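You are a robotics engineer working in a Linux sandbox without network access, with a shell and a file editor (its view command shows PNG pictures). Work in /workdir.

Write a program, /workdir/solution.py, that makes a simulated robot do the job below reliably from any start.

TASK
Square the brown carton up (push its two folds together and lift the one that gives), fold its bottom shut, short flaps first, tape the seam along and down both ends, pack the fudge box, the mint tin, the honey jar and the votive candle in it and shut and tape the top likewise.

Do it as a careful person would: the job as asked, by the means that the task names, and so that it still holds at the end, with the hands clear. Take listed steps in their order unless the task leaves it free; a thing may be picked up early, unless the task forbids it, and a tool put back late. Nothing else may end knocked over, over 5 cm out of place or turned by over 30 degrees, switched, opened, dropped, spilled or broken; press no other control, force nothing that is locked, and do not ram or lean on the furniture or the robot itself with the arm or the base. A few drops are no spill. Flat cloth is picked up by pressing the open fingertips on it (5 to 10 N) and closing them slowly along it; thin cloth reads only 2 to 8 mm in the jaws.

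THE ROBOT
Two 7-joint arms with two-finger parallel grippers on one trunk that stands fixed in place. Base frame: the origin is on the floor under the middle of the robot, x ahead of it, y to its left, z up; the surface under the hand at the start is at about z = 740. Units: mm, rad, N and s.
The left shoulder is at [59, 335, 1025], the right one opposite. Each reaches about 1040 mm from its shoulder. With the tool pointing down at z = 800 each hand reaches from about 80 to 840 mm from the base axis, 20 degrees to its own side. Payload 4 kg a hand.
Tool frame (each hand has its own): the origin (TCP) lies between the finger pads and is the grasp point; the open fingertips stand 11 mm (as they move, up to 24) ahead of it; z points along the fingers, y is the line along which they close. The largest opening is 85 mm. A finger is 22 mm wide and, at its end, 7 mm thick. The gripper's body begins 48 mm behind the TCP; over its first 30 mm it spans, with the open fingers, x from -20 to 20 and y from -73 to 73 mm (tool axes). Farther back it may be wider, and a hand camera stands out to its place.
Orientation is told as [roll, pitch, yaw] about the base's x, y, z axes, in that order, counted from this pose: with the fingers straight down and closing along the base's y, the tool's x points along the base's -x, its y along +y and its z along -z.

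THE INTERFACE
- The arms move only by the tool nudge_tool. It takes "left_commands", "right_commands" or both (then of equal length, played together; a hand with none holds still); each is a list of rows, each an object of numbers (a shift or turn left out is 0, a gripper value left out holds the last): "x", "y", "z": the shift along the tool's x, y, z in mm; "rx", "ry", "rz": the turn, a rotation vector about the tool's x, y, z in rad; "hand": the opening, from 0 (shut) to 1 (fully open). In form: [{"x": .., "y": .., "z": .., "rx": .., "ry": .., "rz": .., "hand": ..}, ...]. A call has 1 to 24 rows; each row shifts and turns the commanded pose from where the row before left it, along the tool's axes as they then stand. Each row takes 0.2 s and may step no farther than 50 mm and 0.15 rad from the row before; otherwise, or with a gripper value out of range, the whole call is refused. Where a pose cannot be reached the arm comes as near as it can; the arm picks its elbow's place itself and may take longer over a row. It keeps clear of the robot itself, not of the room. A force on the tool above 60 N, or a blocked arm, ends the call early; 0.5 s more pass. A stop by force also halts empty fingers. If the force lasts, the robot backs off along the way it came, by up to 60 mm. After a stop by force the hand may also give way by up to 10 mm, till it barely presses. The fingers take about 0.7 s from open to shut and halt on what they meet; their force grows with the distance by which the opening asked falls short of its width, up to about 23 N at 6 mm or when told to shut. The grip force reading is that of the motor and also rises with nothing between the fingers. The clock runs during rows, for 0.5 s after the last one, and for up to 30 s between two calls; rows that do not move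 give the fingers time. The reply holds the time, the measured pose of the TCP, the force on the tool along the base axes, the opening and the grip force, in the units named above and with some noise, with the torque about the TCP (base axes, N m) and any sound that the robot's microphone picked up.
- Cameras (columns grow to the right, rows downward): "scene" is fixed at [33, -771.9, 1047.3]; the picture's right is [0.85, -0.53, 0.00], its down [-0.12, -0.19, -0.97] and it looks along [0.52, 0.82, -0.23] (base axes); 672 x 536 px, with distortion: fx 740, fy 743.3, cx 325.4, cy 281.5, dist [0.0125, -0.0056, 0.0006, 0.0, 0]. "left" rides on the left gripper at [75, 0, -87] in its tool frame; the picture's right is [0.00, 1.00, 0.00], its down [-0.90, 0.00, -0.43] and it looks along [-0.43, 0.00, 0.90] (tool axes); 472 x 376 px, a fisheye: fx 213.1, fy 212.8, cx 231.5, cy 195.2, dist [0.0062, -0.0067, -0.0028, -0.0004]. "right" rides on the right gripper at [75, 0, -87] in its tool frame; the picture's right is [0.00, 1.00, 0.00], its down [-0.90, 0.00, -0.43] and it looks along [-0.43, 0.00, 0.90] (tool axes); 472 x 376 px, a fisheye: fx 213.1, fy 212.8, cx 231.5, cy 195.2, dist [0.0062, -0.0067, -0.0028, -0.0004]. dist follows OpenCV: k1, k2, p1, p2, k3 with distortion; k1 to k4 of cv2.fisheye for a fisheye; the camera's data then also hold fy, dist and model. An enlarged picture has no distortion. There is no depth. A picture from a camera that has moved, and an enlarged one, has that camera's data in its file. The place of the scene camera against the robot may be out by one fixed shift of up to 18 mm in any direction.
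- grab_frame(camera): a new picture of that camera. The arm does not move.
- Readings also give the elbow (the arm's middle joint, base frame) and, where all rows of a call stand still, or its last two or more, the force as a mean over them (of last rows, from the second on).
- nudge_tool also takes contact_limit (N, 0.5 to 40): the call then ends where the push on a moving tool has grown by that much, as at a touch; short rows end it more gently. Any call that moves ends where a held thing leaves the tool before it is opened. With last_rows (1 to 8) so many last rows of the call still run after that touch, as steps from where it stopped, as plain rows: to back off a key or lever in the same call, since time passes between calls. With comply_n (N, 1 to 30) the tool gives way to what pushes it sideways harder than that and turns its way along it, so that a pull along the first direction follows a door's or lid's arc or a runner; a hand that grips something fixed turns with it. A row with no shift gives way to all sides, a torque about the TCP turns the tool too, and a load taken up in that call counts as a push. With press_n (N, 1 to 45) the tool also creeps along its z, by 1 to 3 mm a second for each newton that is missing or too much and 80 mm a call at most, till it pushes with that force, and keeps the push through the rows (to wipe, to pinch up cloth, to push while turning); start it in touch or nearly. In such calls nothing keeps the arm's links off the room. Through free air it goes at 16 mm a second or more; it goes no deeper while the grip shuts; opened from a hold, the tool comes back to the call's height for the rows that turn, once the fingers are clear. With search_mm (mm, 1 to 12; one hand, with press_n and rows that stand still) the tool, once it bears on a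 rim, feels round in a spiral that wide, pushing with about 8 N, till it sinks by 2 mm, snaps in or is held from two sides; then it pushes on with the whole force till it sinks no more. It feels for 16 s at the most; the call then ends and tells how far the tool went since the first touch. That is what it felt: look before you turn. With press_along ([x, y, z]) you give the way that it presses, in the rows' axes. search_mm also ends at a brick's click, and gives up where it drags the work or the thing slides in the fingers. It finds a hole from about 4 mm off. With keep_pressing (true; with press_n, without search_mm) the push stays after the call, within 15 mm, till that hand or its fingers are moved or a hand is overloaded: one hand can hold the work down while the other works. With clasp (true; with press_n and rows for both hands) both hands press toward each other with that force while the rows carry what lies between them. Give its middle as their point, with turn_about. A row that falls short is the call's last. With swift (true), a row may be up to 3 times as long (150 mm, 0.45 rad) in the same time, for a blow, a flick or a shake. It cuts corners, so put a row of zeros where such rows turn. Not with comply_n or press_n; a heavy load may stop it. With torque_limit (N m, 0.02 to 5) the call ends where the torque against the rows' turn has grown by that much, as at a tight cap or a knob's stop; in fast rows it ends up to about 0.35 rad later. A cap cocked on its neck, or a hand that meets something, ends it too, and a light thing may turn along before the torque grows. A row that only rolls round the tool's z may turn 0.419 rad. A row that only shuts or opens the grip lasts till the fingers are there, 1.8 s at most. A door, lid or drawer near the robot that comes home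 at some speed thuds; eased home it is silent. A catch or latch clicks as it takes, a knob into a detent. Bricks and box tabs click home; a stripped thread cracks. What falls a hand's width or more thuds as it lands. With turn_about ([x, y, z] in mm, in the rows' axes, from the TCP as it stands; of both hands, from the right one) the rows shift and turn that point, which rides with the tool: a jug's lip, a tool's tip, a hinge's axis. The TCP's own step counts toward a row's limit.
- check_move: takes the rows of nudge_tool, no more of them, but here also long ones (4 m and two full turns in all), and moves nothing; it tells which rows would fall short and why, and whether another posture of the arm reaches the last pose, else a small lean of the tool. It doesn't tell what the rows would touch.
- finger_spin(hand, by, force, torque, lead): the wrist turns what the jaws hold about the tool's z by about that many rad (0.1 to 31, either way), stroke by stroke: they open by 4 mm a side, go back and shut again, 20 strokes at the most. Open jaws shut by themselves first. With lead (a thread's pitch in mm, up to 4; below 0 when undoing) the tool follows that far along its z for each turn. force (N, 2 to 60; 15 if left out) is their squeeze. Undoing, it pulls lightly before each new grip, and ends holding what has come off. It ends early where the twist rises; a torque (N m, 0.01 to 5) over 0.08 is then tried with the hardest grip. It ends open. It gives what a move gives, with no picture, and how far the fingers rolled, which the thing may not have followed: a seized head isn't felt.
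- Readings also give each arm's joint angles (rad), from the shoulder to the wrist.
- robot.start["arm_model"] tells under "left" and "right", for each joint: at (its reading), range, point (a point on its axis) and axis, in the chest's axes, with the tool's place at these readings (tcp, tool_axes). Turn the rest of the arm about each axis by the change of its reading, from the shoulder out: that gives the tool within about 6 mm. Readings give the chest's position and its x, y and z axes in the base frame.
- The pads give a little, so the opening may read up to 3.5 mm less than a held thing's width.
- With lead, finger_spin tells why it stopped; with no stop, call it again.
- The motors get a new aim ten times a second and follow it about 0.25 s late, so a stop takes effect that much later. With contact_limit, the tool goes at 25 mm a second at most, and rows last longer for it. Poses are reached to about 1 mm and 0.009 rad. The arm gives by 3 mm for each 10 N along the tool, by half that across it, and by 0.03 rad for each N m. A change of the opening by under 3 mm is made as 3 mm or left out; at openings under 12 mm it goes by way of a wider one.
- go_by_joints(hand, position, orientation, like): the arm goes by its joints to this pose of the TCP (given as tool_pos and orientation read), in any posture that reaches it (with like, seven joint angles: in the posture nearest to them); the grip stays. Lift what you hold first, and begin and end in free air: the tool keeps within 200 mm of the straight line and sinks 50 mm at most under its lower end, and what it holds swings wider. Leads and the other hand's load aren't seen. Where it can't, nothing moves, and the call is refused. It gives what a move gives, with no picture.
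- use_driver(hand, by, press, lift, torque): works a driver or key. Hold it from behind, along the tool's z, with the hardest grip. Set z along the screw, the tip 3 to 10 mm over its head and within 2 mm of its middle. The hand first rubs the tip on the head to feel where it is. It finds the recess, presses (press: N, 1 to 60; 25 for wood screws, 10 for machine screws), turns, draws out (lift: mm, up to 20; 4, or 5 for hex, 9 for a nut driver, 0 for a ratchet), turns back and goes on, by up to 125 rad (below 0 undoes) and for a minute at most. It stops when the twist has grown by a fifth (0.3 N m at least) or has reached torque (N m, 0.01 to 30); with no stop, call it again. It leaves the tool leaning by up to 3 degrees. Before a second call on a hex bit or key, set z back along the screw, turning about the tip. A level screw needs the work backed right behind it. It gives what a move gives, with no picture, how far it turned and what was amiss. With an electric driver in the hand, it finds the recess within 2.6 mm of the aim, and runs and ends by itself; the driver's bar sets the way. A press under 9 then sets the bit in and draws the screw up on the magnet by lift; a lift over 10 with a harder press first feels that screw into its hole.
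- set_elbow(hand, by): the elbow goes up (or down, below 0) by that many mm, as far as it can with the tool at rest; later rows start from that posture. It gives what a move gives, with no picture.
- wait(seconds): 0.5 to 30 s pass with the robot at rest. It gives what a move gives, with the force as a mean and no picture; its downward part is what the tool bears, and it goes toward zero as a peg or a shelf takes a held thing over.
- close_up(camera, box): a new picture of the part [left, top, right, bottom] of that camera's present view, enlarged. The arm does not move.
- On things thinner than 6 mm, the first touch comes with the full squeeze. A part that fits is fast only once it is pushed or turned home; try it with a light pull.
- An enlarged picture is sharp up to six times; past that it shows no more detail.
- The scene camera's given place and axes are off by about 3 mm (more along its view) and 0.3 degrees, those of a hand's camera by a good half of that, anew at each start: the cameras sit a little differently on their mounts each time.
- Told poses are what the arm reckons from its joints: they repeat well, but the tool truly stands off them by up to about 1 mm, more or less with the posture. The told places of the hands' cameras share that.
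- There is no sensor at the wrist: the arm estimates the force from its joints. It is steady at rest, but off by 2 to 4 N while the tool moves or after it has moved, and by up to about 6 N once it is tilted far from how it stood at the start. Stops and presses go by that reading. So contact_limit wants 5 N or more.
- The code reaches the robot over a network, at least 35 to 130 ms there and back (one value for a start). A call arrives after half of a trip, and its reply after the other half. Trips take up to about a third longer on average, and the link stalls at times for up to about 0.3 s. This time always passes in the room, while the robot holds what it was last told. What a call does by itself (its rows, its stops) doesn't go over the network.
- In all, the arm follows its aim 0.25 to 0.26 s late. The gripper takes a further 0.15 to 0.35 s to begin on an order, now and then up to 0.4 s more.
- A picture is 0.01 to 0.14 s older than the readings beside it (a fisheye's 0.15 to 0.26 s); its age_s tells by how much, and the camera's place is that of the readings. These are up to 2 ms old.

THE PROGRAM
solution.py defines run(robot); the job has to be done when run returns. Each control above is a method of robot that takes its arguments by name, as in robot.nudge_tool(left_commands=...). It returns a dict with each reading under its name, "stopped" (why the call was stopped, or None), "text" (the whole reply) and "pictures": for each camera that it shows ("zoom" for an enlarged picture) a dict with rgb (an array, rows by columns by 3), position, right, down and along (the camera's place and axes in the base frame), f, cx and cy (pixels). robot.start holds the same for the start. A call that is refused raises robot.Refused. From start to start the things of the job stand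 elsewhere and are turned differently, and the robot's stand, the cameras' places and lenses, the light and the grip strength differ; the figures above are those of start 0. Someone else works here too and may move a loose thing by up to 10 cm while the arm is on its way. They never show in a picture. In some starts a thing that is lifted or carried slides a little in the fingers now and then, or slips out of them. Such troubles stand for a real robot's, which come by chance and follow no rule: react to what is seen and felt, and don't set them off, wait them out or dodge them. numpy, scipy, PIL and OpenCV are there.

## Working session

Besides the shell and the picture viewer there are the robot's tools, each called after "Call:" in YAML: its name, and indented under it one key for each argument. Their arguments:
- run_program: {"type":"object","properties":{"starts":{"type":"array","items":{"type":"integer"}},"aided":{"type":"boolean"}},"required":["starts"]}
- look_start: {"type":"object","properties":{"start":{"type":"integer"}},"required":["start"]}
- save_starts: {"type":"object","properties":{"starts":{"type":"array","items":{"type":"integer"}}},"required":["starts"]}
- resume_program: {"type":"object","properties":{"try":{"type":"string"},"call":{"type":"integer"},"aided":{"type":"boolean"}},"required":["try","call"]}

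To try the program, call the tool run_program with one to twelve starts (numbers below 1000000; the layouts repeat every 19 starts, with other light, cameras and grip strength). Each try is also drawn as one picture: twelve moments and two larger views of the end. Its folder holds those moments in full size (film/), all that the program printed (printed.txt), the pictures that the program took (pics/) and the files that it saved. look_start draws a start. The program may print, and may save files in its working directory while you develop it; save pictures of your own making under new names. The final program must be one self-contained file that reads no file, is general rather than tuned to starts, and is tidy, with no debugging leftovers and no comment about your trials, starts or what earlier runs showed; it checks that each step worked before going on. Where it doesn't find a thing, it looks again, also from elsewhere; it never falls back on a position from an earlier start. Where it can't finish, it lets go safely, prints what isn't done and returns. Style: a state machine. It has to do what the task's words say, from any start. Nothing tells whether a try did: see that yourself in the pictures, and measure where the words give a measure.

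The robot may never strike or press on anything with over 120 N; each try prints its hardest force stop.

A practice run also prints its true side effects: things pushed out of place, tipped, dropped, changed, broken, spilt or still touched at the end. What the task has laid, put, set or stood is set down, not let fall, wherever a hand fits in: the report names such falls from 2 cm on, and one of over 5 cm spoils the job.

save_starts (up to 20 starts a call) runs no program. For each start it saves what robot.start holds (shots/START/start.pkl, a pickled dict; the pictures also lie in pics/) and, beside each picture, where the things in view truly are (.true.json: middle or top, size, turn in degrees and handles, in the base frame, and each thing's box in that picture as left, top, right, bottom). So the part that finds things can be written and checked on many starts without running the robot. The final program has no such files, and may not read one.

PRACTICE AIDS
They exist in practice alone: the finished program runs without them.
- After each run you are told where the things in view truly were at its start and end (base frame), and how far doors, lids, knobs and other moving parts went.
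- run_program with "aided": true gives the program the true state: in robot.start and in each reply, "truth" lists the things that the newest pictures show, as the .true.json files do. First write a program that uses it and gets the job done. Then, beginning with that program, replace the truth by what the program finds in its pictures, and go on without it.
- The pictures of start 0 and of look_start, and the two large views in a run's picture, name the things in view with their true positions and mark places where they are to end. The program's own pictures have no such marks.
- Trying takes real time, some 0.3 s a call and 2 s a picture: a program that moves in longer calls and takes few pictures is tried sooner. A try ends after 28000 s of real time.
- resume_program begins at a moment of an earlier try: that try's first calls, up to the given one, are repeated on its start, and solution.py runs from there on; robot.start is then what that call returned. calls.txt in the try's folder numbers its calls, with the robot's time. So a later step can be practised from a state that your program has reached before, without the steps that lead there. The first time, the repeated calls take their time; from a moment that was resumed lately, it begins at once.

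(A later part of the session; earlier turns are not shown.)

```bash
cd /workdir; awk '/STATE tape bottom/{f=1} f' runs/083_start142/log.txt | sed 's/E\[[^]]*\]//g' | cut -c1-190 | sed -n 55,135p
```

```text
    TXT right hand out of reach, approached as far as the arm can: row 1
 #121 t245 lay_tape:1620  R F[-2 -1 9] e[1 0 4] g22 q[1.1 0.3 -0.2 1.5 0.9 1.5 -1.2]   
    TXT right hand out of reach, approached as far as the arm can: row 1
 #122 t247 lay_tape:1621  R F[-1 -1 1] e[2 1 1] g22 q[1.3 0.7 -0.1 1.1 1.0 1.7 -1.0]  
 #123 t249 lay_tape:1625  R F[-2 8 1] e[0 6 1] g22 q[1.3 0.8 -0.1 1.2 1.0 1.7 -1.1]   
    TXT heard: rip
 #124 t251 lay_tape:1628  R F[-1 8 1] e[-0 6 1] g22 q[1.3 0.8 -0.1 1.2 1.0 1.7 -1.2]   
    TXT heard: rip
 #125 t253 lay_tape:1629  R F[0 1 -1] e[1 1 1] g22 q[1.2 0.4 -0.1 1.6 1.0 1.4 -1.3]  
 #126 t254 lay_tape:1630  R F[-0 1 -2] e[1 1 0] g22 q[1.2 0.5 -0.1 1.4 0.9 1.5 -1.3]  
 #127 t258 lay_tape:1631  R F[0 1 -2] e[-0 2 1] g22 q[1.0 -0.5 0.6 1.7 0.4 1.0 -0.3]   
    TXT heard: snap
 #128 t259 lay_tape:1632  L F[0 1 -0] e[-1 0 0] g0 q[-0.2 1.5 -1.9 1.2 0.8 1.3 1.0]  
 #129 t261 carry_gun:1506  R F[-1 1 4] e[0 2 1] g0 q[2.1 -0.6 1.8 1.0 0.6 1.9 0.0]   
    TXT heard: thud 
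    TXT stopped in row 7 (right hand): the held thing left the tool; the commanded pose is now the measured one
SETBACK Setback('the tape gun slipped out of the right hand')
 #132 t265 rise:992  L F[1 0 0] e[-0 0 1] g0 q[-0.1 1.4 -1.9 1.1 0.7 1.4 1.0]  
 #133 t267 rise:992  R F[-1 1 4] e[-1 -0 -0] g0 q[2.1 -0.6 1.8 1.0 0.6 1.9 0.0]  
 #134 t268 rise:992  L F[0 -0 0] e[0 0 0] g0 q[-0.1 1.4 -1.9 1.1 0.7 1.4 1.0]  
STATE check_tape bottom call 134 carton [ 435.1 -171.1    5.8] station [ 430. -170.    0.]
 #135 t271 look_down:1038  L F[1 -1 0] e[1 -0 -0] g85 q[-0.6 0.4 -1.4 1.6 0.4 1.4 -0.9]  R F[-1 1 2] e[-2 0 -0] g85 q[2.4 -0.2 1.8 1.8 0.2 1.3 -0.7]  
 #136 t275 untwist:1027  R F[-1 2 4] e[0 1 -1] g85 q[1.4 -0.7 1.3 1.6 0.7 1.7 -0.1]  
 #137 t277 untwist:1028  R F[-1 2 4] e[1 1 -1] g85 q[1.3 -0.2 1.9 1.6 0.2 1.5 0.5]   
    TXT right hand out of reach, approached as far as the arm can: row 1
 #138 t279 untwist:1028  R F[-1 0 4] e[0 1 -1] g85 q[1.7 -0.1 2.4 1.6 0.1 1.5 0.7]   
    TXT right hand out of reach, approached as far as the arm can: row 1
   UNTWIST right [1.688, -0.115, 2.361, 1.602, 0.08, 1.461, 0.665]
 #139 t287 untwist:1030  R F[-1 2 3] e[-0 0 0] g85 q[-0.8 0.1 -0.2 1.6 0.0 1.5 0.7]  
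 #140 t290 look_down:1041  L F[1 0 2] e[1 -1 0] g85 q[-0.6 0.4 -1.4 1.6 0.4 1.4 -0.9]  R F[-1 -1 -0] e[1 -1 0] g85 q[-0.2 0.2 -0.8 1.8 0.1 1.3 -0.6]  
 #142 pic right 
   fit roof_shape [ 437.3 -172.2    7.2   85.1   85.5] s0.81 d [0.2 0.3 0.1 1.3 1.2]
 #144 pic right 
 #145 t295 check_tape:1662  L F[-1 -3 0] e[-1 0 -0] g85 q[-0.2 0.4 -1.3 1.8 0.4 1.2 -1.2]  R F[1 1 0] e[-1 2 1] g85 q[-0.7 0.2 -0.5 1.8 0.1 1.2 0.2]  
 #147 pic left 
 #148 pic right 
   taped 1.00
   taped 1.00
   taped 1.00
STATE spot_gun bottom call 148 carton [ 437.3 -172.2    7.2] station [ 430. -170.    0.]
 #149 t302 spot_gun:1394  L F[-1 0 -1] e[-0 -0 -1] g85 q[-0.6 0.4 -1.4 1.7 0.4 1.4 -0.9]  R F[1 1 0] e[-0 2 -0] g55 q[-0.4 0.4 -0.1 1.7 0.0 1.0 -2.5]  
 #151 pic right 
   fit gun_shape [ 745.9 -385.7    8.9] s0.93 d [1.4 1.5 0.7]
   fit gun_shape [ 559.5 -452.4  190.6] s0.69 d [0.5 0.3 0.2]
   fit gun_shape [ 759.6 -417.9    8.3] s0.92 d [1.4 1.6 0.7]
   fit gun_shape [ 550.1 -415.5  188.9] s0.25 d [18.6  2.7  1. ]
   fit gun_shape [ 747.6 -399.    10. ] s0.87 d [1.6 1.5 0.8]
   fit gun_shape [ 549.  -440.   192.8] s0.31 d [1.3 0.6 0.3]
   fit gun_shape [ 746.5 -398.3   10.6] s0.79 d [1.2 2.3 1.1]
   fit gun_shape [ 525.3 -444.9  192.6] s0.48 d [1.  0.5 0.3]
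   fit handle_shape [ 559.1 -449.9 -170.8] s0.97 d [7.6 1.7 0.6]
 #152 t309 spot_gun:1394  L F[-0 -0 -2] e[-0 -0 -1] g85 q[-0.6 0.4 -1.4 1.7 0.4 1.4 -0.9]  R F[1 1 1] e[-0 2 -0] g55 q[-0.5 0.8 -0.7 1.0 0.5 1.5 0.0]  
 #154 pic right 
   fit gun_shape [ 728.2 -390.4    9.2] s0.36 d [0.9 0.6 0.4]
   fit gun_shape [ 560.6 -452.7  189.6] s0.42 d [0.8 0.3 0.2]
   fit gun_shape [ 731.2 -424.9    9. ] s0.49 d [1.  0.8 0.5]
   fit gun_shape [ 553.6 -419.1  189.4] s0.40 d [0.8 0.9 0.5]
   fit gun_shape [ 715.5 -410.4    8.9] s0.33 d [2.3 0.8 0.4]
   fit gun_shape [ 552.2 -437.2  189.7] s0.35 d [1.  0.5 0.3]
   fit gun_shape [ 735.4 -406.9    9.1] s0.48 d [0.9 0.9 0.5]
   fit gun_shape [ 562.8 -434.4  189.2] s0.54 d [0.9 0.9 0.5]
 #155 t313 spot_gun:1394  L F[-0 -1 -1] e[-0 -0 -1] g85 q[-0.6 0.4 -1.4 1.7 0.4 1.4 -0.9]  R F[0 1 0] e[-0 1 -0] g55 q[-0.5 0.8 -0.7 1.2 0.5 1.3 -0.0]  
 #157 pic right 
   fit gun_shape [ 726.1 -389.4    9.7] s0.38 d [0.9 0.6 0.4]
   fit gun_shape [ 557.2 -452.4  189.5] s0.45 d [0.9 0.6 0.3]
   fit gun_shape [ 733.6 -422.3   10. ] s0.51 d [2.2 0.9 0.5]
   fit gun_shape [ 552.8 -419.   189.6] s0.52 d [0.9 0.8 0.5]
   fit gun_shape [ 747.2 -401.5   10.5] s0.46 d [2.3 1.  0.5]
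   fit gun_shape [ 560.6 -429.7  186.8] s0.37 d [0.8 0.5 0.3]
   fit gun_shape [ 731.1 -398.5   13.5] s0.32 d [1.  1.  0.7]
   fit gun_shape [ 559.5 -429.8  187.7] s0.41 d [0.8 0.9 0.6]
 #158 t316 spot_gun:1394  L F[-1 -1 -0] e[-0 -0 -1] g85 q[-0.6 0.4 -1.4 1.7 0.4 1.4 -0.9]  R F[1 0 1] e[-0 2 -1] g55 q[-0.5 0.8 -0.7 1.1 0.5 1.4 0.0]  
 #160 pic right 
   fit gun_shape [ 727.8 -388.9    9.7] s0.39 d [0.8 0.6 0.4]
   fit gun_shape [ 559.9 -452.2  189.7] s0.42 d [0.8 0.3 0.2]
   fit gun_shape [ 730.1 -422.8    9.8] s0.51 d [1.  0.9 0.5]
   fit gun_shape [ 553.7 -418.7  189.7] s0.47 d [0.9 0.8 0.5]
   fit gun_shape [ 713.9 -408.2   10.1] s0.35 d [2.6 0.9 0.5]
   fit gun_shape [ 556.7 -429.2  186.2] s0.26 d [1.1 0.5 0.3]
   fit gun_shape [ 734.5 -402.8   10.9] s0.47 d [0.9 0.8 0.4]
   fit gun_shape [ 561.2 -435.8  190.2] s0.49 d [1.1 1.2 0.7]
```

```bash
cd /workdir; cat src/b_vision.py
```

```text
# ---------------------------------------------------------------- vision

def colour_ratios(rgb):
    logs = np.log(cv2.GaussianBlur(np.asarray(rgb, np.float32) + 2, (0, 0), 0.7))
    return np.dstack([logs[..., 0] - logs[..., 1], logs[..., 1] - logs[..., 2], logs[..., 1]])


class View:
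    """A picture of a hand's fisheye camera, without what the hand and its load hide.

    Its colours are taken against a reference, the table's colour in that camera.
    """

    def __init__(self, picture, reference, position, axes, opening, loaded=False):
        self.picture = picture
        self.eye = np.array(picture["position"], float)
        self.axes = np.column_stack([picture["right"], picture["down"], picture["along"]])
        self.ratios = colour_ratios(picture["rgb"])
        rows, columns = np.indices(self.ratios.shape[:2])
        seen = (np.hypot(columns - picture["cx"], rows - picture["cy"]) < 1.07 * picture["f"])
        seen = seen.astype(np.uint8)
        half, end = opening / 2, finger_length(opening)
        for s in (1, -1):
            for points in (slab((-13, 13), (s * (half - 2), s * (half + 11)), (end + 2, end - 40)),
                           np.vstack([slab((-16, 18), (s * (half - 2), s * (half + 26)), (end - 36,)),
                                      slab((-22, 22), (0, s * 80), (-70,))])):
                self.hide(seen, position + points @ axes.T)
        self.hide(seen, position + slab((-22, 22), (-45, 45), (-45, -80)) @ axes.T)
        if loaded:
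            self.hide(seen, position + slab((-50, 50), (-half - 3, half + 3), (-15, 35)) @ axes.T)
        self.layers = {"rgb": np.asarray(picture["rgb"], np.float32), "seen": seen.astype(np.float32)}
        self.reference = self.table_colour() if reference is None else reference
        self.ratios -= self.reference
        self.layers["yellow"] = self.ratios[..., 1].copy()

    def table_colour(self):
        """The colour of the table top, which is greener than most of what lies on it."""
        grid = level_grid((450, -100), 200, 550, TABLE, 10)
        colours = colour_ratios(self.sample("rgb", grid))[self.sample("seen", grid) > 0.99]
        if len(colours) < 500:
            raise Setback("the table is not in view")
        tint = np.median(colours[colours[:, 0] < np.median(colours[:, 0]), :2], axis=0)
        alike = np.linalg.norm(self.ratios[..., :2] - tint, axis=-1) < 0.1
        return np.median(self.ratios[alike & (self.layers["seen"] > 0)], axis=0)

    def hide(self, seen, points):
        cv2.fillConvexPoly(seen, cv2.convexHull(np.round(self.project(points)).astype(np.int32)), 0)

    def project(self, points):
        p, (k1, k2, k3, k4) = self.picture, self.picture["dist"][:4]
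        local = (points - self.eye) @ self.axes
        radius = np.hypot(local[..., 0], local[..., 1]) + 1e-9
        angle = np.minimum(np.arctan2(radius, local[..., 2]), 1.5)
        a2 = angle * angle
        scale = angle * (1 + a2 * (k1 + a2 * (k2 + a2 * (k3 + a2 * k4)))) / radius
        return np.stack([p["cx"] + p["f"] * local[..., 0] * scale,
                         p["cy"] + p["fy"] * local[..., 1] * scale], axis=-1)

    def pixel_size(self, points):
        return np.linalg.norm(points - self.eye, axis=1) / self.picture["f"]

    def layer(self, colour):
        """How much each pixel is of that colour, from 0 to 1."""
        if colour.startswith("not "):
            return 1 - self.layer(colour[4:])
        if colour not in self.layers:
            start, end, radius, (darkest, brightest) = COLOURS[colour]
            offset, stretch = self.ratios[..., :2] - start, np.subtract(end, start)
            share = np.clip(offset @ stretch / (stretch @ stretch), 0, 1)
            distance = np.linalg.norm(offset - share[..., None] * stretch, axis=-1)
            light = np.minimum(self.ratios[..., 2] - darkest, brightest - self.ratios[..., 2])
            like = np.minimum(0.5 + 1.5 * (1 - distance / radius), 0.5 + 2.5 * light)
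            self.layers[colour] = np.clip(like, 0, 1).astype(np.float32)
        return self.layers[colour]

    def sample(self, colour, points):
        """The layer at a two-dimensional array of points."""
        pixels = self.project(points).astype(np.float32)
        return cv2.remap(self.layer(colour), pixels[..., 0], pixels[..., 1], cv2.INTER_LINEAR)

    def share(self, colour, points):
        """How much of what is seen of the points has that colour."""
        seen = self.sample("seen", points[None])
        return float((self.sample(colour, points[None]) * seen).sum() / max(seen.sum(), 0.5 * len(points)))


def level_grid(centre, half_x, half_y, z, step):
    xs, ys = (np.arange(-(half // step), half // step + 1) * step for half in (half_x, half_y))
    return vec(centre[0], centre[1], z) + xs[:, None, None] * X + ys[None, :, None] * Y


def outline_bands(half_n, half_t, inner, gap, outer):
    """A pattern: bands inside and outside a rectangle, or a circle where half_t is None."""
    def bands(n, t):
        depth = np.hypot(n, t) - half_n if half_t is None else np.maximum(abs(n) - half_n, abs(t) - half_t)
        return (depth < 0) & (depth > -inner), (depth > gap) & (depth < gap + outer)
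    return bands, math.hypot(half_n, half_t or 0) + 1.5 * (gap + outer)


def search(views, pattern, colours, z, near, reach, yaws=(0,), step=3.0, known=None):
    """Where at height z, off the known things, the pattern's two areas best show the two colours.

    Gives the score, the place and the view.
    """
    bands, size = pattern
    grid = level_grid(near, reach + size, reach + size, z, step)
    allowed = np.abs(grid[..., :2] - near[:2]).max(axis=-1) <= reach
    if known:
        allowed[allowed] = known.distance(grid[allowed]) > 12
    window = level_grid((0, 0), size, size, 0, step)
    seen = [view.sample("seen", grid) for view in views]
    maps = [[view.sample(colour, grid) * mask for colour in colours] for view, mask in zip(views, seen)]
    best = (0.0, None, None)
    for yaw in yaws:
        kernels = [(band / band.sum()).astype(np.float32)
                   for band in bands(window @ heading(yaw), window @ heading(yaw + 90))]
        for view, mask, layers in zip(views, seen, maps):
            score = allowed.astype(np.float32)
            for kernel, layer in zip(kernels, layers):
                score *= cv2.filter2D(layer, -1, kernel) / (0.15 + 0.85 * np.maximum(
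                    cv2.filter2D(mask, -1, kernel), 0.5))
            cell = np.unravel_index(score.argmax(), score.shape)
            if score[cell] > best[0]:
                best = (float(score[cell]), Place(*grid[cell][:2], yaw), view)
    return best


def silhouette(view, parts, spacing=3.0):
    """For each part, its uncovered outline: corner pairs, shares between them and normals."""
    cones = []
    for points, _ in parts:
        rays = points - view.eye
        local = rays @ frame(rays.mean(axis=0), view.axes[:, 0])
        first = cv2.convexHull((1000 * local[:, :2] / local[:, 2:]).astype(np.float32),
                               returnPoints=False).ravel()
        second = np.roll(first, -1)
        normals = unit(np.cross(rays[first], rays[second]))
        cones.append((first, second, normals * -np.sign(normals @ rays.mean(axis=0))[:, None]))
    outlines = []
    for (points, _), (first, second, normals) in zip(parts, cones):
        lengths = np.linalg.norm(points[second] - points[first], axis=1)
        ends = np.cumsum(lengths)
        along = np.arange(spacing / 2, ends[-1], spacing)
        edge = np.searchsorted(ends, along)
        share = (1 - (ends[edge] - along) / lengths[edge])[:, None]
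        beyond = points[first[edge]] * (1 - share) + points[second[edge]] * share + 4 * normals[edge]
        bare = np.all([((beyond - view.eye) @ cone[2].T).max(axis=1) > 0 for cone in cones], axis=0)
        outlines.append((first[edge][bare], second[edge][bare], share[bare], normals[edge][bare]))
    return outlines


def edge_offsets(view, colour, points, normals, reach):
    """How far along each normal the colour ends, how clearly, and whether that is in view."""
    step = view.pixel_size(points).mean() / 2
    count, width = int(reach / step) + 3, 6
    offsets = np.arange(-count - width, count + width + 1) * step
    lines = points[:, None] + normals[:, None] * offsets[None, :, None]
    kernel = np.r_[np.ones(width), 0, -np.ones(width)][None].astype(np.float32) / width
    seen = cv2.erode(view.sample("seen", lines), np.ones((1, 2 * width + 1), np.uint8)) > 0.99
    drop = cv2.filter2D(view.sample(colour, lines), -1, kernel) * seen
    peak = (drop * (1 - 0.3 * np.abs(offsets) / offsets[-1]))[:, width:-width].argmax(axis=1) + width
    rows, window = np.arange(len(peak)), np.arange(-4, width + 1)
    blend = view.sample("rgb", lines)[rows[:, None], peak[:, None] + window]
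    blend = blend - blend[:, -1:]
    inside = (blend * blend[:, :1]).sum(axis=2) / ((blend[:, :1] ** 2).sum(axis=2) + 1e-6)
    edge = offsets[peak] + (window[0] - 0.5 + np.clip(inside, 0, 1).sum(axis=1)) * step
    return edge, drop[rows, peak], seen[:, count + width]


Fit = namedtuple("Fit", "values support doubt")
SWELL = 0.5
WIDE_REACHES = (25, 18, 12, 8, 5, 4, 3)


def fit(views, shape, values, spread, reaches=(14, 10, 6, 4, 3)):
    """Move a shape's outline onto the edges in the views; spread is how far the values may be off.

    Blur makes an outline swell or shrink all round, which is one more unknown. The support is
    the share of the visible outline that found its edge; the doubt tells for each value how
    loosely the edges fix it.
    """
    start = np.array(values, float)
    values, prior = start.copy(), np.diag(1 / np.array([*spread, SWELL]) ** 2)
    for reach in reaches:
        parts = shape(*values)
        nudged = [shape(*(values + 0.1 * row)) for row in np.eye(len(values))]
        slopes, errors, found = [np.empty((0, len(prior)))], [[]], [np.empty(0, bool)]
        for view in views:
            for k, (first, second, share, normals) in enumerate(silhouette(view, parts)):
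                if not (len(first) and parts[k][1]):
                    continue
                points, *moved = (p[k][0][first] * (1 - share) + p[k][0][second] * share
                                  for p in (parts, *nudged))
                error, height, seen = edge_offsets(view, parts[k][1], points, normals, reach)
                columns = [((m - points) * normals).sum(axis=1) / 0.1 for m in moved]
                slopes.append(np.column_stack([*columns, view.pixel_size(points)])[seen])
                errors.append(error[seen])
                found.append(height[seen] > 0.35)
        slopes, errors, found = np.vstack(slopes), np.hstack(errors), np.hstack(found)
        if found.sum() < 12:
            return Fit(values, 0.0, np.array(spread, float))
        change = np.zeros(len(prior))
        for scale in (reach, reach / 2, reach / 3):
            weight = found / (1 + ((errors - slopes @ change) / scale) ** 2) / 4
            information = slopes.T @ (slopes * weight[:, None]) + prior
            change = np.linalg.solve(information, slopes.T @ (weight * errors) + prior @ [*(start - values), 0])
        values = values + change[:-1]
    support = float(np.mean(found & (np.abs(errors - slopes @ change) < 3)))
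    return Fit(values, support, np.sqrt(np.diag(np.linalg.inv(information)))[:-1])


def settle(views, shape, place, extra=(), least=0.5):
    """The fit of a thing on the table from a rough place on, or None if it does not hold."""
    result = fit(views, shape, (*place.values, *extra), (30, 30, 15, *[20] * len(extra)))
    return result if result.support >= least and result.doubt[:2].max() < 2.5 else None


def find_carton(views, form, near, reach):
    """The fit of the carton in that form, at the place expected or within reach of it."""
    result = settle(views, form.shape, near, form.extra, least=0.7)
    if result:
        return result
    score, place, view = search(views, outline_bands(*form.half_sizes, 10, 2, 10), ("card", "not card"),
                                form.level, near.foot, reach, range(-88, 90, 4), 4.0)
    return settle([view], form.shape, place, form.extra) if score > 0.25 else None


def carton_place(result):
    return Place(*result.values[:2], wrap(result.values[2], 180))


def colours_of(good):
    return [good.name, UNDERSIDES[good.name]] if good.name in UNDERSIDES else [good.name]


def find_good(views, good, near, reach, known=None):
    """The good's place. Once the other things are known, it is also looked for upside down."""
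    half = good.width / 2
    sizes, yaws = ((good.length / 2, half), range(-90, 90, 10)) if good.length else ((half, None), (0,))
    for colour in colours_of(good) if known else [good.name]:
        score, place, view = search(views, outline_bands(*sizes, 60, 5, 12), (colour, "table"),
                                    TABLE + good.height, near.foot, reach, yaws, known=known)
        result = score > 0.25 and settle([view], good_shape(good), place, least=0.4)
        if result:
            return Place(*result.values)
    return None


def gun_likeness(view, place, rest):
    """How well the colours on top of the handle and of the roll agree with a gun that rests so."""
    roll = np.vstack([drum(GUN_ROLL, 45, -24, 24), drum(GUN_ROLL, 54, -12, 12)])
    roll = place.world(rested(roll[(roll[:, 1] > 24) | (roll[:, 2] > 0)], rest))
    roll = roll[roll[:, 2] > roll[:, 2].max() - 22]
    handle = place.world(rested(slab(range(-145, -50, 5), (-21, -13), (-4, 4)), rest))
    return view.share("handle", handle) * (1 - view.share("handle", roll)) * min(1, 5 * view.share("tape", roll))


def place_by_handle(views, near):
    """The exact place of the gun that lies flat near that place, or None."""
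    result = fit(views, handle_shape, near.values, (30, 30, 15), WIDE_REACHES)
    return Place(*result.values) if result.support > 0.6 else None


def find_gun(views, near, reach):
    """The gun's place and the way it rests, both None if its handle is not found."""
    score, handle, view = search(views, outline_bands(55, 9, 9, 12, 12), ("handle", "not handle"),
                                 TABLE + 38, near.foot, reach, range(-90, 90, 6), 4.0)
    best, found = 0.2, (None, None)
    if score < 0.4:
        return found
    for rest, yaw in product(GUN_RESTS, (handle.yaw, handle.yaw + 180)):
        middle = Place(handle.x, handle.y, yaw).world(-rested(vec(-92, -17, 0), rest))
        result = fit([view], gun_shape(rest), (*middle[:2], yaw), (30, 30, 15), WIDE_REACHES)
        place = Place(*result.values[:2], wrap(result.values[2]))
        score = result.support * gun_likeness(view, place, rest)
        if score > best:
            best, found = score, (place, rest)
    return (place_by_handle([view], found[0]) or found[0], "flat") if found[1] == "flat" else found


def find_leaflet(views, near, reach):
    """The middle of the leaflet's white lower edge."""
    def bands(n, t):
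        return ((n > 0) & (n < 10) & (abs(t) < 205),
                (n > -16) & (n < -4) & (abs(t) < 205) | (n > 0) & (n < 25) & (abs(abs(t) - 245) < 20))
    score, place, _ = search(views, (bands, 280), ("paper", "not paper"), TABLE, near.foot, reach,
                             range(-30, 31, 2), 4.0)
    return place if score > 0.3 else None


def slot_side(views, flat):
    """1 if the slot between the upper flaps is nearer to the left fold, else -1."""
    def darkness(side):
        points = flat.world(slab(np.r_[-115:-60:4, 60:115:4], side * np.arange(28, 44), (TABLE + FLAT_THICKNESS,)))
        return sum(view.share("not card", points) for view in views)
    return 1 if darkness(1) >= darkness(-1) else -1


def colour_inside(view, good, carton):
    """The greatest share of the good's colour in a patch of its size over the carton's floor."""
    grid = carton.world(slab(range(-60, 61, 2), range(-96, 97, 2), (TABLE + BOARD + good.height,)))
    grid = grid.reshape(61, -1, 3)
    return max(cv2.blur(view.sample(colour, grid) * view.sample("seen", grid), (15, 15)).max()
               for colour in colours_of(good))


def lies_inside(view, good, carton):
    return colour_inside(view, good, carton) > 0.25


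def taped_share(view, carton, alongs, heights):
    """At how many of these places the seam's middle is yellower than the card to both sides."""
    def yellow(ns):
        points = carton.world(slab(ns, alongs, heights)).reshape(len(ns), -1, 3)
        return view.sample("yellow", points).mean(axis=0)
    card = np.minimum(yellow((-50, -45, -40)), yellow((40, 45, 50)))
    return float(np.mean(np.minimum(yellow((-12, -8, -4)), yellow((4, 8, 12))) > card + 0.17))
```

```bash
cd /workdir; awk '/STATE tape bottom/{f=1} f' runs/083_start142/log.txt | sed 's/E\[[^]]*\]//g' | cut -c1-150 | sed -n 135,215p | grep -v "s0\.[0-4]"; cd dev; cat vv.py; python3 vv.py 083 142 151r 154r 157r 160r 163r 168r
```

```text
SETBACK Setback('the tape gun does not lie where it did')
 #162 t320 rise:992  L F[-1 -1 -0] e[0 0 0] g85 q[-0.6 0.4 -1.4 1.7 0.4 1.4 -0.9]  
 #163 t321 rise:992  R F[1 1 -1] e[-0 0 -0] g55 q[-0.4 0.7 -0.7 0.8 0.5 1.7 0.1]  
 #164 t322 rise:992  L F[-1 -1 -1] e[0 -0 -0] g85 q[-0.6 0.4 -1.4 1.7 0.4 1.4 -0.9]  
STATE seek_gun bottom call 164 carton [ 437.3 -172.2    7.2] station [ 430. -170.    0.]
 #165 t324 overviews:1051  L F[-3 -2 -2] e[0 -0 0] g85 q[-0.7 0.4 -1.5 1.5 0.4 1.6 -0.8]  R F[1 1 0] e[-1 0 -1] g85 q[-0.4 0.1 -0.9 1.5 0.1 1.5 -0.5] 
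 #167 pic left 
 #168 pic right 
   fit gun_shape [ 732.1 -388.2    9.4] s0.84 d [0.8 0.9 0.6]
   fit gun_shape [ 560.1 -455.   190.9] s0.61 d [0.3 0.3 0.2]
   fit gun_shape [ 739.7 -423.4   11.4] s0.76 d [0.7 0.9 0.6]
   fit gun_shape [ 733.8 -403.    13.3] s0.73 d [0.8 1.  0.6]
   fit gun_shape [ 727.7 -385.    20.7] s0.66 d [0.9 1.3 0.8]
   fit handle_shape [ 564.7 -450.6 -170.6] s0.83 d [0.9 0.9 0.6]
 #169 t330 look_down:1038  L F[-1 -1 0] e[0 -0 -0] g85 q[-0.6 0.4 -1.4 1.6 0.4 1.5 -0.9]  R F[1 1 0] e[-0 0 0] g85 q[-0.6 0.4 -0.8 1.5 0.3 1.3 -0.2]  
 #171 pic right 
   fit gun_shape [ 727.1 -390.3    9.3] s0.63 d [0.6 0.6 0.4]
   fit gun_shape [ 559.6 -453.5  189.8] s0.75 d [0.3 0.3 0.2]
   fit gun_shape [ 733.9 -424.5   10.2] s0.71 d [0.6 0.7 0.4]
   fit gun_shape [ 727.8 -407.3   11.4] s0.66 d [0.8 0.9 0.5]
   fit gun_shape [ 724.1 -399.8   14.4] s0.73 d [0.8 0.9 0.5]
   fit handle_shape [ 559.4 -451.9 -170.9] s0.97 d [0.5 0.6 0.4]
STATE spot_gun bottom call 171 carton [ 437.3 -172.2    7.2] station [ 430. -170.    0.]
 #172 t334 spot_gun:1394  L F[-1 -1 -1] e[-1 -1 -0] g85 q[-0.6 0.4 -1.4 1.6 0.4 1.4 -0.9]  R F[-0 -0 -0] e[0 -0 -0] g55 q[-0.5 0.8 -0.7 1.2 0.5 1.3 0.
 #174 pic right 
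   fit gun_shape [ 734.4 -421.7   10.1] s0.54 d [1.4 0.8 0.5]
   fit gun_shape [ 553.  -419.   189.9] s0.53 d [0.9 0.8 0.4]
   fit gun_shape [ 562.  -436.7  190.9] s0.50 d [0.8 1.3 0.7]
 #175 t337 spot_gun:1394  L F[-1 -0 -2] e[-1 -1 -0] g85 q[-0.6 0.4 -1.4 1.6 0.4 1.4 -0.9]  R F[-1 0 1] e[0 -0 -0] g55 q[-0.5 0.8 -0.7 1.0 0.5 1.5 0.1]
 #177 pic right 
 #178 t341 spot_gun:1394  L F[-0 0 -1] e[-1 -1 -0] g85 q[-0.6 0.4 -1.4 1.6 0.4 1.4 -0.9]  R F[-1 -0 -1] e[0 -1 -1] g55 q[-0.5 0.8 -0.7 1.2 0.5 1.3 0.0
 #180 pic right 
   fit gun_shape [ 732.3 -422.5   10. ] s0.55 d [2.  0.9 0.5]
   fit gun_shape [ 552.8 -419.5  190. ] s0.53 d [0.9 0.8 0.4]
 #181 t344 spot_gun:1394  L F[1 -0 -1] e[-1 -1 -0] g85 q[-0.6 0.4 -1.4 1.6 0.4 1.4 -0.9]  R F[-1 0 0] e[0 -1 -1] g55 q[-0.5 0.8 -0.7 1.1 0.5 1.4 0.0] 
 #183 pic right 
   fit gun_shape [ 729.4 -423.6    9.5] s0.52 d [1.1 0.9 0.5]
SETBACK Setback('the tape gun does not lie where it did')
 #185 t348 rise:992  L F[1 -0 -1] e[0 0 0] g85 q[-0.6 0.4 -1.4 1.6 0.4 1.4 -0.9]  
 #186 t350 rise:992  R F[0 -0 0] e[0 1 -0] g55 q[-0.4 0.7 -0.7 0.8 0.5 1.7 0.1]  
 #187 t351 rise:992  L F[1 -0 -1] e[0 0 0] g85 q[-0.6 0.4 -1.4 1.6 0.4 1.4 -0.9]  
STATE seek_gun bottom call 187 carton [ 437.3 -172.2    7.2] station [ 430. -170.    0.]
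 #188 t353 overviews:1051  L F[-2 0 -2] e[0 -0 0] g85 q[-0.7 0.4 -1.5 1.5 0.4 1.6 -0.8]  R F[0 -0 1] e[-1 0 -1] g85 q[-0.4 0.1 -0.9 1.5 0.1 1.5 -0.5] 
 #190 pic left 
 #191 pic right 
   fit gun_shape [ 732.5 -389.6    8.3] s0.75 d [1.  1.  0.6]
   fit gun_shape [ 559.9 -455.6  191. ] s0.61 d [0.3 0.3 0.2]
   fit gun_shape [ 739.8 -424.4   10.7] s0.80 d [0.8 1.  0.6]
import sys,pickle,glob,cv2,numpy as np
# vv.py run start call[l|r] ... [crop=N] -> pics/m.png
r,k=sys.argv[1:3]; d=glob.glob('/workdir/runs/%03d_start%s'%(int(r),k))[0]
ims=[]; crop=None
for a in sys.argv[3:]:
    if a.startswith('crop='): crop=int(a[5:])
for a in sys.argv[3:]:
    if a.startswith('crop='): continue
    h={'l':'left','r':'right'}.get(a[-1],'*'); n=int(a.rstrip('lr'))
    fs=sorted(glob.glob(d+'/v_*_%s.pkl'%h),key=lambda f:abs(int(f.split('v_')[-1][:3])-n))
    p=pickle.load(open(fs[0],'rb')); im=p[0]['rgb']
    if crop: im=im[195-crop-20:195+crop-20,232-crop:232+crop]; im=cv2.resize(im,(420,420),interpolation=cv2.INTER_CUBIC)
    else: im=im[:,30:-30]
    im=im.copy(); cv2.putText(im,fs[0].split('/')[-1][2:-4],(5,15),0,0.5,(255,255,0),1); ims.append(im)
while len(ims)%3 and len(ims)>3: ims.append(0*ims[0])
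cv2.imwrite('/workdir/pics/m.png',np.vstack([np.hstack(ims[i:i+3]) for i in range(0,len(ims),3)])[...,::-1])
```

View /workdir/pics/m.png

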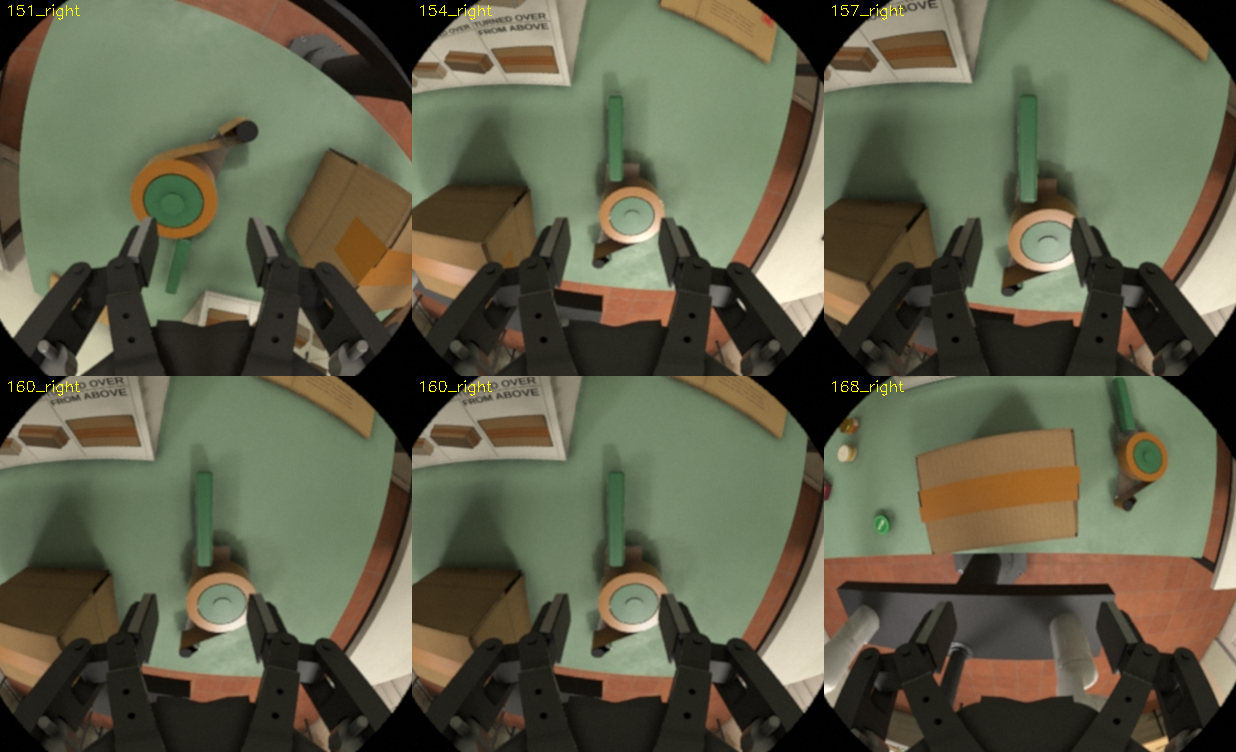

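```bash
cd /workdir; awk '/STATE tape top/{f=1} f' runs/083_start137/log.txt | grep -v "^   fit" | sed 's/ L F\[[^]]*\] e\[[^]]*\] g[0-9]* q\[[^]]*\] E\[[^]]*\]//' | cut -c1-190 | grep -A1 "lay_tape\|SETBACK\|STATE\|measure" | grep -v "^--\|pic\|heard: rip$\|row 1$" | head -120
```

```text
STATE tape top call 315 carton [ 394.7 -157.3    2.5] station [ 400. -160.    0.]
 #316 t607 take_gun:1481  R F[0 -1 -0] e[-1 2 -1] g55 q[1.7 -0.7 1.5 2.1 0.7 1.2 2.5] E[107 -577 1362] 
 #336 t651 measure_gun:1544  R F[1 1 -7] e[-0 -0 -1] g22 q[1.6 0.4 2.7 2.2 -1.0 1.1 1.6] E[79 -172 1415] 
 #339 t656 lay_tape:1590  R F[-1 2 -0] e[-0 0 -1] g22 q[1.5 -0.9 2.6 2.0 -0.8 1.0 1.5] E[56 -651 1298] 
 #340 t661 lay_tape:1594  
 #341 t662 lay_tape:1598  R F[1 0 -1] e[-0 -0 1] g22 q[1.5 -0.9 2.6 2.1 -0.8 1.0 1.5] E[52 -647 1302] 
 #342 t663 lay_tape:1600  R F[2 -7 -0] e[-0 -5 0] g22 q[1.5 -0.8 2.6 2.1 -0.8 0.9 1.5] E[54 -641 1309]  
 #343 t665 lay_tape:1602  R F[1 -5 -3] e[-0 -4 -0] g22 q[1.5 -0.7 2.5 2.1 -0.8 1.0 1.4] E[47 -608 1341]  
 #344 t668 lay_tape:1606  R F[-0 -2 -1] e[-1 1 1] g22 q[1.4 0.2 2.5 2.4 -1.1 1.2 1.5] E[96 -245 1436] 
 #345 t669 lay_tape:1608  R F[1 -1 5] e[-1 0 2] g22 q[1.3 0.2 2.4 2.4 -1.1 1.2 1.5] E[95 -252 1437]  
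 #346 t670 lay_tape:1608  R F[1 -2 8] e[-1 -1 4] g22 q[1.3 0.2 2.4 2.4 -1.1 1.2 1.5] E[94 -258 1438] 
 #347 t672 lay_tape:1609  R F[0 -3 10] e[-1 -0 4] g22 q[1.4 0.4 2.5 2.4 -1.1 1.4 1.5] E[107 -150 1403]  
 #348 t675 lay_tape:1610   
 #349 t676 lay_tape:1611  
 #350 t678 lay_tape:1612  R F[-0 -2 10] e[-1 -1 4] g22 q[2.0 0.3 2.9 2.4 -1.1 1.0 1.4] E[22 -211 1427]  
 #351 t679 lay_tape:1612  R F[-0 -2 10] e[-1 -1 4] g22 q[2.0 0.3 2.9 2.4 -1.1 1.0 1.4] E[22 -211 1427]  
 #352 t681 lay_tape:1613  
 #353 t682 lay_tape:1615  R F[0 -4 11] e[-1 -1 5] g22 q[2.0 0.6 2.7 2.4 -1.1 1.0 1.1] E[-28 -112 1374]  
 #354 t684 lay_tape:1617  R F[0 -3 10] e[-1 -0 5] g22 q[2.7 0.4 2.9 2.4 -1.0 0.6 0.8] E[-88 -234 1407]  
 #355 t686 lay_tape:1617  R F[1 -3 9] e[-1 0 5] g22 q[2.9 0.4 3.1 2.4 -0.8 0.5 0.7] E[-96 -277 1413]  
 #356 t687 lay_tape:1615  R F[-1 -3 12] e[-1 -1 6] g22 q[2.6 0.5 2.6 2.4 -0.8 0.6 0.5] E[-114 -207 1388]  
 #357 t689 lay_tape:1617  R F[-1 -1 11] e[-1 1 6] g22 q[3.1 0.4 2.9 2.4 -0.3 0.4 -0.1] E[-102 -304 1413]  
 #358 t690 lay_tape:1617  R F[-1 -1 11] e[-1 1 6] g22 q[3.1 0.4 2.9 2.4 -0.3 0.4 -0.1] E[-101 -304 1413]  
 #359 t692 lay_tape:1619  R F[-0 -3 13] e[-0 1 7] g22 q[2.7 0.5 2.3 2.2 -0.3 0.5 -0.2] E[-116 -224 1393]  
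 #360 t694 lay_tape:1620  R F[-0 -2 13] e[-1 1 7] g22 q[3.0 0.4 2.4 2.2 0.2 0.4 -0.7] E[-86 -285 1417]  
 #361 t695 lay_tape:1620  R F[0 -2 13] e[-1 2 7] g22 q[3.1 0.3 2.5 2.2 0.3 0.5 -0.9] E[-73 -305 1424]  
 #362 t698 lay_tape:1619  R F[-1 -3 16] e[-2 -13 8] g22 q[2.1 0.6 1.2 1.7 0.3 1.0 -0.9] E[-49 -124 1375]  
    TXT right hand out of reach, approached as far as the arm can: row 12 (row 12: the arm would meet the robot's body; short by 13.0 mm and 0.052 rad) 
SETBACK OutOfReach("right hand out of reach, approached as far as the arm can: row 12 (row 12: the arm would meet the robot's body; short by 13.0 mm and 0.052 rad)")
 #364 t700 rise:992  R F[-1 -4 -0] e[0 -0 -5] g22 q[2.1 0.5 1.2 1.7 0.4 1.1 -0.9] E[-43 -143 1387] 
STATE spot_gun top call 373 carton [ 393.5 -158.8    2. ] station [ 400. -160.    0.]
 #374 t727 spot_gun:1394  R F[0 -3 6] e[-1 -1 2] g56 q[1.8 -0.9 1.3 2.1 0.9 1.4 2.2] E[139 -645 1292] 
STATE tape top call 376 carton [ 393.5 -158.8    2. ] station [ 400. -160.    0.]
 #377 t729 take_gun:1481  R F[-0 -1 7] e[-1 -1 2] g56 q[1.8 -0.9 1.3 2.1 0.9 1.4 2.3] E[136 -648 1290] 
 #397 t774 measure_gun:1544  R F[-1 -0 -8] e[-0 0 -1] g22 q[1.5 0.4 2.7 2.2 -1.0 1.1 1.6] E[84 -168 1413] 
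 #400 t779 lay_tape:1590  R F[1 3 -0] e[1 -1 1] g22 q[1.5 -0.9 2.6 2.0 -0.8 1.0 1.5] E[56 -650 1299] 
 #401 t784 lay_tape:1594  
 #402 t785 lay_tape:1598  R F[0 -0 -0] e[-1 0 0] g22 q[1.5 -0.9 2.6 2.1 -0.8 1.0 1.5] E[51 -649 1300] 
 #403 t786 lay_tape:1600  R F[1 -8 -1] e[-0 -5 -0] g22 q[1.5 -0.8 2.6 2.1 -0.9 0.9 1.6] E[52 -643 1306]  
 #404 t788 lay_tape:1602  R F[1 -6 -2] e[-1 -4 -1] g22 q[1.5 -0.7 2.6 2.1 -0.9 1.0 1.5] E[49 -608 1341]  
 #405 t792 lay_tape:1606  R F[0 -2 2] e[-1 1 0] g22 q[1.3 0.2 2.4 2.4 -1.1 1.2 1.6] E[96 -247 1436]  
 #406 t792 lay_tape:1608  R F[1 -2 7] e[-2 1 1] g22 q[1.3 0.2 2.4 2.4 -1.1 1.2 1.6] E[95 -255 1438]  
 #407 t794 lay_tape:1609  R F[1 -3 8] e[-1 1 1] g22 q[1.4 0.5 2.5 2.5 -1.2 1.3 1.5] E[106 -149 1402]  
 #408 t797 lay_tape:1610  
 #409 t798 lay_tape:1611  
 #410 t800 lay_tape:1612  R F[0 -1 7] e[-1 0 1] g22 q[2.0 0.3 2.9 2.4 -1.1 1.0 1.4] E[19 -210 1426]  
 #411 t801 lay_tape:1612  R F[-0 -2 7] e[-1 0 1] g22 q[2.0 0.3 2.9 2.4 -1.1 1.0 1.4] E[19 -210 1426]  
 #412 t802 lay_tape:1613  
 #413 t804 lay_tape:1615  R F[2 -4 8] e[-2 0 2] g22 q[2.0 0.6 2.7 2.5 -1.1 1.0 1.1] E[-31 -107 1370]  
 #414 t806 lay_tape:1617  R F[1 -4 9] e[-1 0 2] g22 q[2.0 0.6 2.7 2.5 -1.1 1.0 1.1] E[-32 -110 1372]  
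 #415 t808 lay_tape:1615  R F[1 -3 10] e[-2 0 3] g22 q[2.2 0.7 2.5 2.4 -1.1 0.9 0.8] E[-94 -103 1344]  
 #416 t810 lay_tape:1617  R F[1 -2 9] e[-1 1 3] g22 q[3.0 0.4 2.8 2.4 -0.5 0.4 0.1] E[-108 -279 1408]  
 #417 t812 lay_tape:1617  R F[1 -3 9] e[-1 2 3] g22 q[3.1 0.4 2.8 2.4 -0.3 0.3 -0.1] E[-103 -303 1412]  
 #418 t814 lay_tape:1619  R F[-0 -5 10] e[-1 2 3] g22 q[2.7 0.5 2.3 2.3 -0.3 0.5 -0.2] E[-118 -223 1391]  
 #419 t816 lay_tape:1620  R F[1 -2 9] e[-1 2 3] g22 q[2.9 0.4 2.4 2.3 0.2 0.4 -0.7] E[-90 -282 1416]  
 #420 t817 lay_tape:1620  R F[1 -2 9] e[-1 2 3] g22 q[2.9 0.4 2.4 2.3 0.2 0.4 -0.7] E[-90 -282 1416]  
 #421 t821 lay_tape:1619  R F[0 -2 2] e[-2 -11 -0] g22 q[2.1 0.6 1.2 1.7 0.3 1.0 -1.0] E[-52 -128 1377]  
    TXT right hand out of reach, approached as far as the arm can: row 12 (row 12: the arm would meet the robot's body; short by 13.0 mm and 0.052 rad) 
SETBACK OutOfReach("right hand out of reach, approached as far as the arm can: row 12 (row 12: the arm would meet the robot's body; short by 13.0 mm and 0.052 rad)")
 #423 t823 rise:992  R F[-0 -4 -1] e[-1 0 -0] g22 q[2.1 0.5 1.3 1.6 0.4 1.1 -0.9] E[-45 -144 1388] 
STATE spot_gun top call 432 carton [ 393.8 -158.1    2.2] station [ 400. -160.    0.]
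 #433 t850 spot_gun:1394  R F[1 -4 7] e[0 0 1] g56 q[1.8 -0.9 1.3 2.1 0.9 1.5 2.2] E[145 -656 1277] 
STATE tape top call 435 carton [ 393.8 -158.1    2.2] station [ 400. -160.    0.]
 #436 t852 take_gun:1481  R F[0 -3 7] e[1 -0 2] g56 q[1.8 -0.9 1.3 2.1 0.9 1.5 2.2] E[144 -658 1274] 
 #456 t897 measure_gun:1544  R F[0 0 -6] e[1 1 -1] g22 q[1.5 0.4 2.7 2.2 -1.0 1.1 1.6] E[82 -168 1413] 
 #459 t903 lay_tape:1590  R F[-0 1 -1] e[-1 -1 1] g22 q[1.5 -0.9 2.6 2.0 -0.8 1.0 1.5] E[56 -650 1298] 
 #460 t908 lay_tape:1594  
 #461 t910 lay_tape:1598  R F[-0 -0 -0] e[1 1 -0] g22 q[1.5 -0.9 2.6 2.1 -0.8 1.0 1.5] E[54 -649 1300] 
 #462 t912 lay_tape:1600  R F[1 -8 0] e[1 -5 -1] g22 q[1.5 -0.8 2.6 2.1 -0.9 0.9 1.6] E[55 -643 1306]  
 #463 t913 lay_tape:1602  R F[0 -5 -2] e[1 -4 -1] g22 q[1.5 -0.7 2.6 2.1 -0.9 1.0 1.5] E[51 -608 1341]  
 #464 t917 lay_tape:1606  R F[1 -1 3] e[-0 1 -1] g22 q[1.3 0.2 2.4 2.4 -1.1 1.2 1.6] E[96 -250 1437]  
    TXT heard: rip, rip
 #465 t918 lay_tape:1608  R F[-0 -1 8] e[-0 1 1] g22 q[1.3 0.2 2.4 2.4 -1.1 1.2 1.6] E[94 -260 1439] 
 #466 t919 lay_tape:1609  R F[0 -3 10] e[0 1 2] g22 q[1.4 0.4 2.5 2.5 -1.2 1.3 1.5] E[103 -151 1403]  
 #467 t922 lay_tape:1610  
 #468 t923 lay_tape:1611  
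 #469 t926 lay_tape:1612  R F[-0 -2 9] e[0 1 1] g22 q[1.5 0.4 2.6 2.5 -1.2 1.3 1.5] E[93 -156 1407]  
 #470 t927 lay_tape:1613  
 #471 t929 lay_tape:1615  R F[-1 -3 9] e[-1 1 2] g22 q[1.6 0.8 2.6 2.5 -1.2 1.4 1.3] E[59 -33 1323]  
 #472 t932 lay_tape:1617  R F[0 -1 9] e[0 1 2] g22 q[2.9 0.4 3.1 2.4 -0.9 0.5 0.7] E[-96 -279 1413]  
 #473 t933 lay_tape:1617  R F[0 -1 9] e[0 1 2] g22 q[2.9 0.4 3.1 2.4 -0.9 0.5 0.7] E[-96 -279 1413]  
 #474 t935 lay_tape:1615  R F[1 -3 11] e[1 1 3] g22 q[2.6 0.5 2.6 2.4 -0.9 0.5 0.5] E[-114 -208 1388]  
 #475 t937 lay_tape:1617  R F[0 -3 10] e[1 2 4] g22 q[3.1 0.4 2.8 2.4 -0.3 0.3 -0.0] E[-101 -300 1413]  
 #476 t938 lay_tape:1617  R F[0 -3 10] e[1 2 4] g22 q[3.1 0.4 2.8 2.4 -0.3 0.3 -0.0] E[-101 -300 1413]  
 #477 t939 lay_tape:1619  R F[-1 -4 12] e[1 2 4] g22 q[2.7 0.5 2.3 2.3 -0.4 0.5 -0.2] E[-118 -219 1390]  
 #478 t942 lay_tape:1620  R F[-1 -3 14] e[1 4 4] g22 q[3.0 0.3 2.4 2.3 0.4 0.4 -0.9] E[-74 -299 1423]  
 #479 t942 lay_tape:1620  R F[-1 -3 14] e[1 4 4] g22 q[3.0 0.3 2.4 2.3 0.4 0.4 -0.9] E[-74 -299 1423]  
 #480 t945 lay_tape:1619  R F[-1 -4 17] e[-1 -11 5] g22 q[2.1 0.6 1.2 1.7 0.4 1.0 -1.0] E[-49 -123 1374]  
    TXT right hand out of reach, approached as far as the arm can: row 12 (row 12: the arm would meet the robot's body; short by 13.0 mm and 0.052 rad) 
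SETBACK OutOfReach("right hand out of reach, approached as far as the arm can: row 12 (row 12: the arm would meet the robot's body; short by 13.0 mm and 0.052 rad)")
 #482 t948 rise:992  R F[-0 -3 1] e[0 -1 -6] g22 q[2.1 0.5 1.2 1.7 0.4 1.1 -1.0] E[-42 -145 1389] 
STATE spot_gun top call 491 carton [ 393.7 -158.2    2.2] station [ 400. -160.    0.]
 #492 t974 spot_gun:1394  R F[-1 -1 8] e[-1 0 2] g56 q[1.8 -0.9 1.3 2.1 0.9 1.4 2.3] E[140 -652 1283] 
STATE tape top call 494 carton [ 393.7 -158.2    2.2] station [ 400. -160.    0.]
 #495 t976 take_gun:1481  R F[-0 0 7] e[-0 -0 2] g56 q[1.8 -0.9 1.3 2.1 0.9 1.4 2.3] E[137 -655 1281] 
 #515 t1021 measure_gun:1544  R F[0 -0 -7] e[-1 1 -1] g22 q[1.6 0.4 2.7 2.2 -1.0 1.1 1.6] E[81 -166 1412] 
 #518 t1027 lay_tape:1590  R F[-0 2 -1] e[-0 -1 0] g22 q[1.5 -0.9 2.6 2.0 -0.8 1.0 1.5] E[56 -650 1299] 
 #519 t1031 lay_tape:1594  
 #520 t1032 lay_tape:1598  R F[0 0 -1] e[0 -1 1] g22 q[1.5 -0.8 2.6 2.1 -0.8 1.0 1.5] E[58 -644 1305] 
 #521 t1034 lay_tape:1600  R F[2 -6 -0] e[1 -5 1] g22 q[1.5 -0.8 2.6 2.1 -0.9 0.9 1.6] E[55 -640 1309]  
 #522 t1036 lay_tape:1602  R F[-0 -5 -2] e[0 -4 0] g22 q[1.5 -0.7 2.6 2.1 -0.9 1.0 1.5] E[52 -606 1343]  
 #523 t1039 lay_tape:1606  R F[0 -2 2] e[-0 0 0] g22 q[1.4 0.2 2.5 2.4 -1.1 1.2 1.5] E[96 -244 1436]  
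 #524 t1040 lay_tape:1608  R F[1 -2 7] e[0 1 2] g22 q[1.3 0.2 2.4 2.4 -1.1 1.2 1.5] E[95 -252 1437]  
 #525 t1042 lay_tape:1609  R F[-0 -2 7] e[-1 1 2] g22 q[1.4 0.5 2.5 2.4 -1.1 1.3 1.5] E[101 -148 1402]  
 #526 t1045 lay_tape:1610  
 #527 t1046 lay_tape:1611  
 #528 t1048 lay_tape:1612  R F[-1 -1 7] e[0 1 2] g22 q[1.5 0.4 2.5 2.4 -1.1 1.3 1.5] E[98 -149 1403]  
    TXT right hand out of reach, approached as far as the arm can: row 1 
 #529 t1050 lay_tape:1613  
 #530 t1051 lay_tape:1615  R F[1 -2 8] e[-1 -0 3] g22 q[1.6 0.8 2.6 2.4 -1.2 1.4 1.2] E[65 -31 1321]  
 #531 t1055 lay_tape:1617  R F[1 -2 7] e[-0 1 3] g22 q[1.6 0.8 2.6 2.4 -1.2 1.4 1.2] E[63 -31 1321]  
 #532 t1056 lay_tape:1615  R F[0 -3 9] e[-0 0 3] g22 q[1.7 1.0 2.6 2.4 -1.2 1.5 1.0] E[26 23 1252]  
 #533 t1057 lay_tape:1617  R F[0 -2 8] e[-0 0 3] g22 q[1.8 1.0 2.6 2.4 -1.2 1.4 1.0] E[10 16 1260]  
 #534 t1059 lay_tape:1619  R F[0 -3 10] e[0 0 4] g22 q[1.8 1.2 2.6 2.2 -1.2 1.5 0.7] E[-27 50 1183]  
 #535 t1060 lay_tape:1620  R F[0 -3 10] e[0 0 4] g22 q[1.8 1.2 2.6 2.2 -1.2 1.5 0.7] E[-27 50 1183]  
 #536 t1063 lay_tape:1619  R F[0 -3 2] e[2 1 -1] g22 q[1.9 1.5 2.4 1.6 -1.0 1.6 0.2] E[-42 78 1044]  
 #537 t1064 lay_tape:1620  R F[0 -1 2] e[2 1 -0] g22 q[1.9 1.5 2.3 1.6 -1.0 1.5 0.2] E[-60 72 1063]  
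 #538 t1064 lay_tape:1620  R F[-0 -1 2] e[2 1 0] g22 q[1.9 1.5 2.3 1.6 -1.0 1.5 0.2] E[-61 72 1061]  
 #539 t1067 lay_tape:1621  R F[-1 -5 2] e[3 1 0] g22 q[1.8 1.6 2.2 1.1 -0.9 1.7 0.0] E[-22 82 1002] 
 #540 t1069 lay_tape:1625  R F[-1 8 1] e[1 5 2] g22 q[1.8 1.7 2.2 1.2 -0.9 1.7 0.0] E[-35 78 978]  
```

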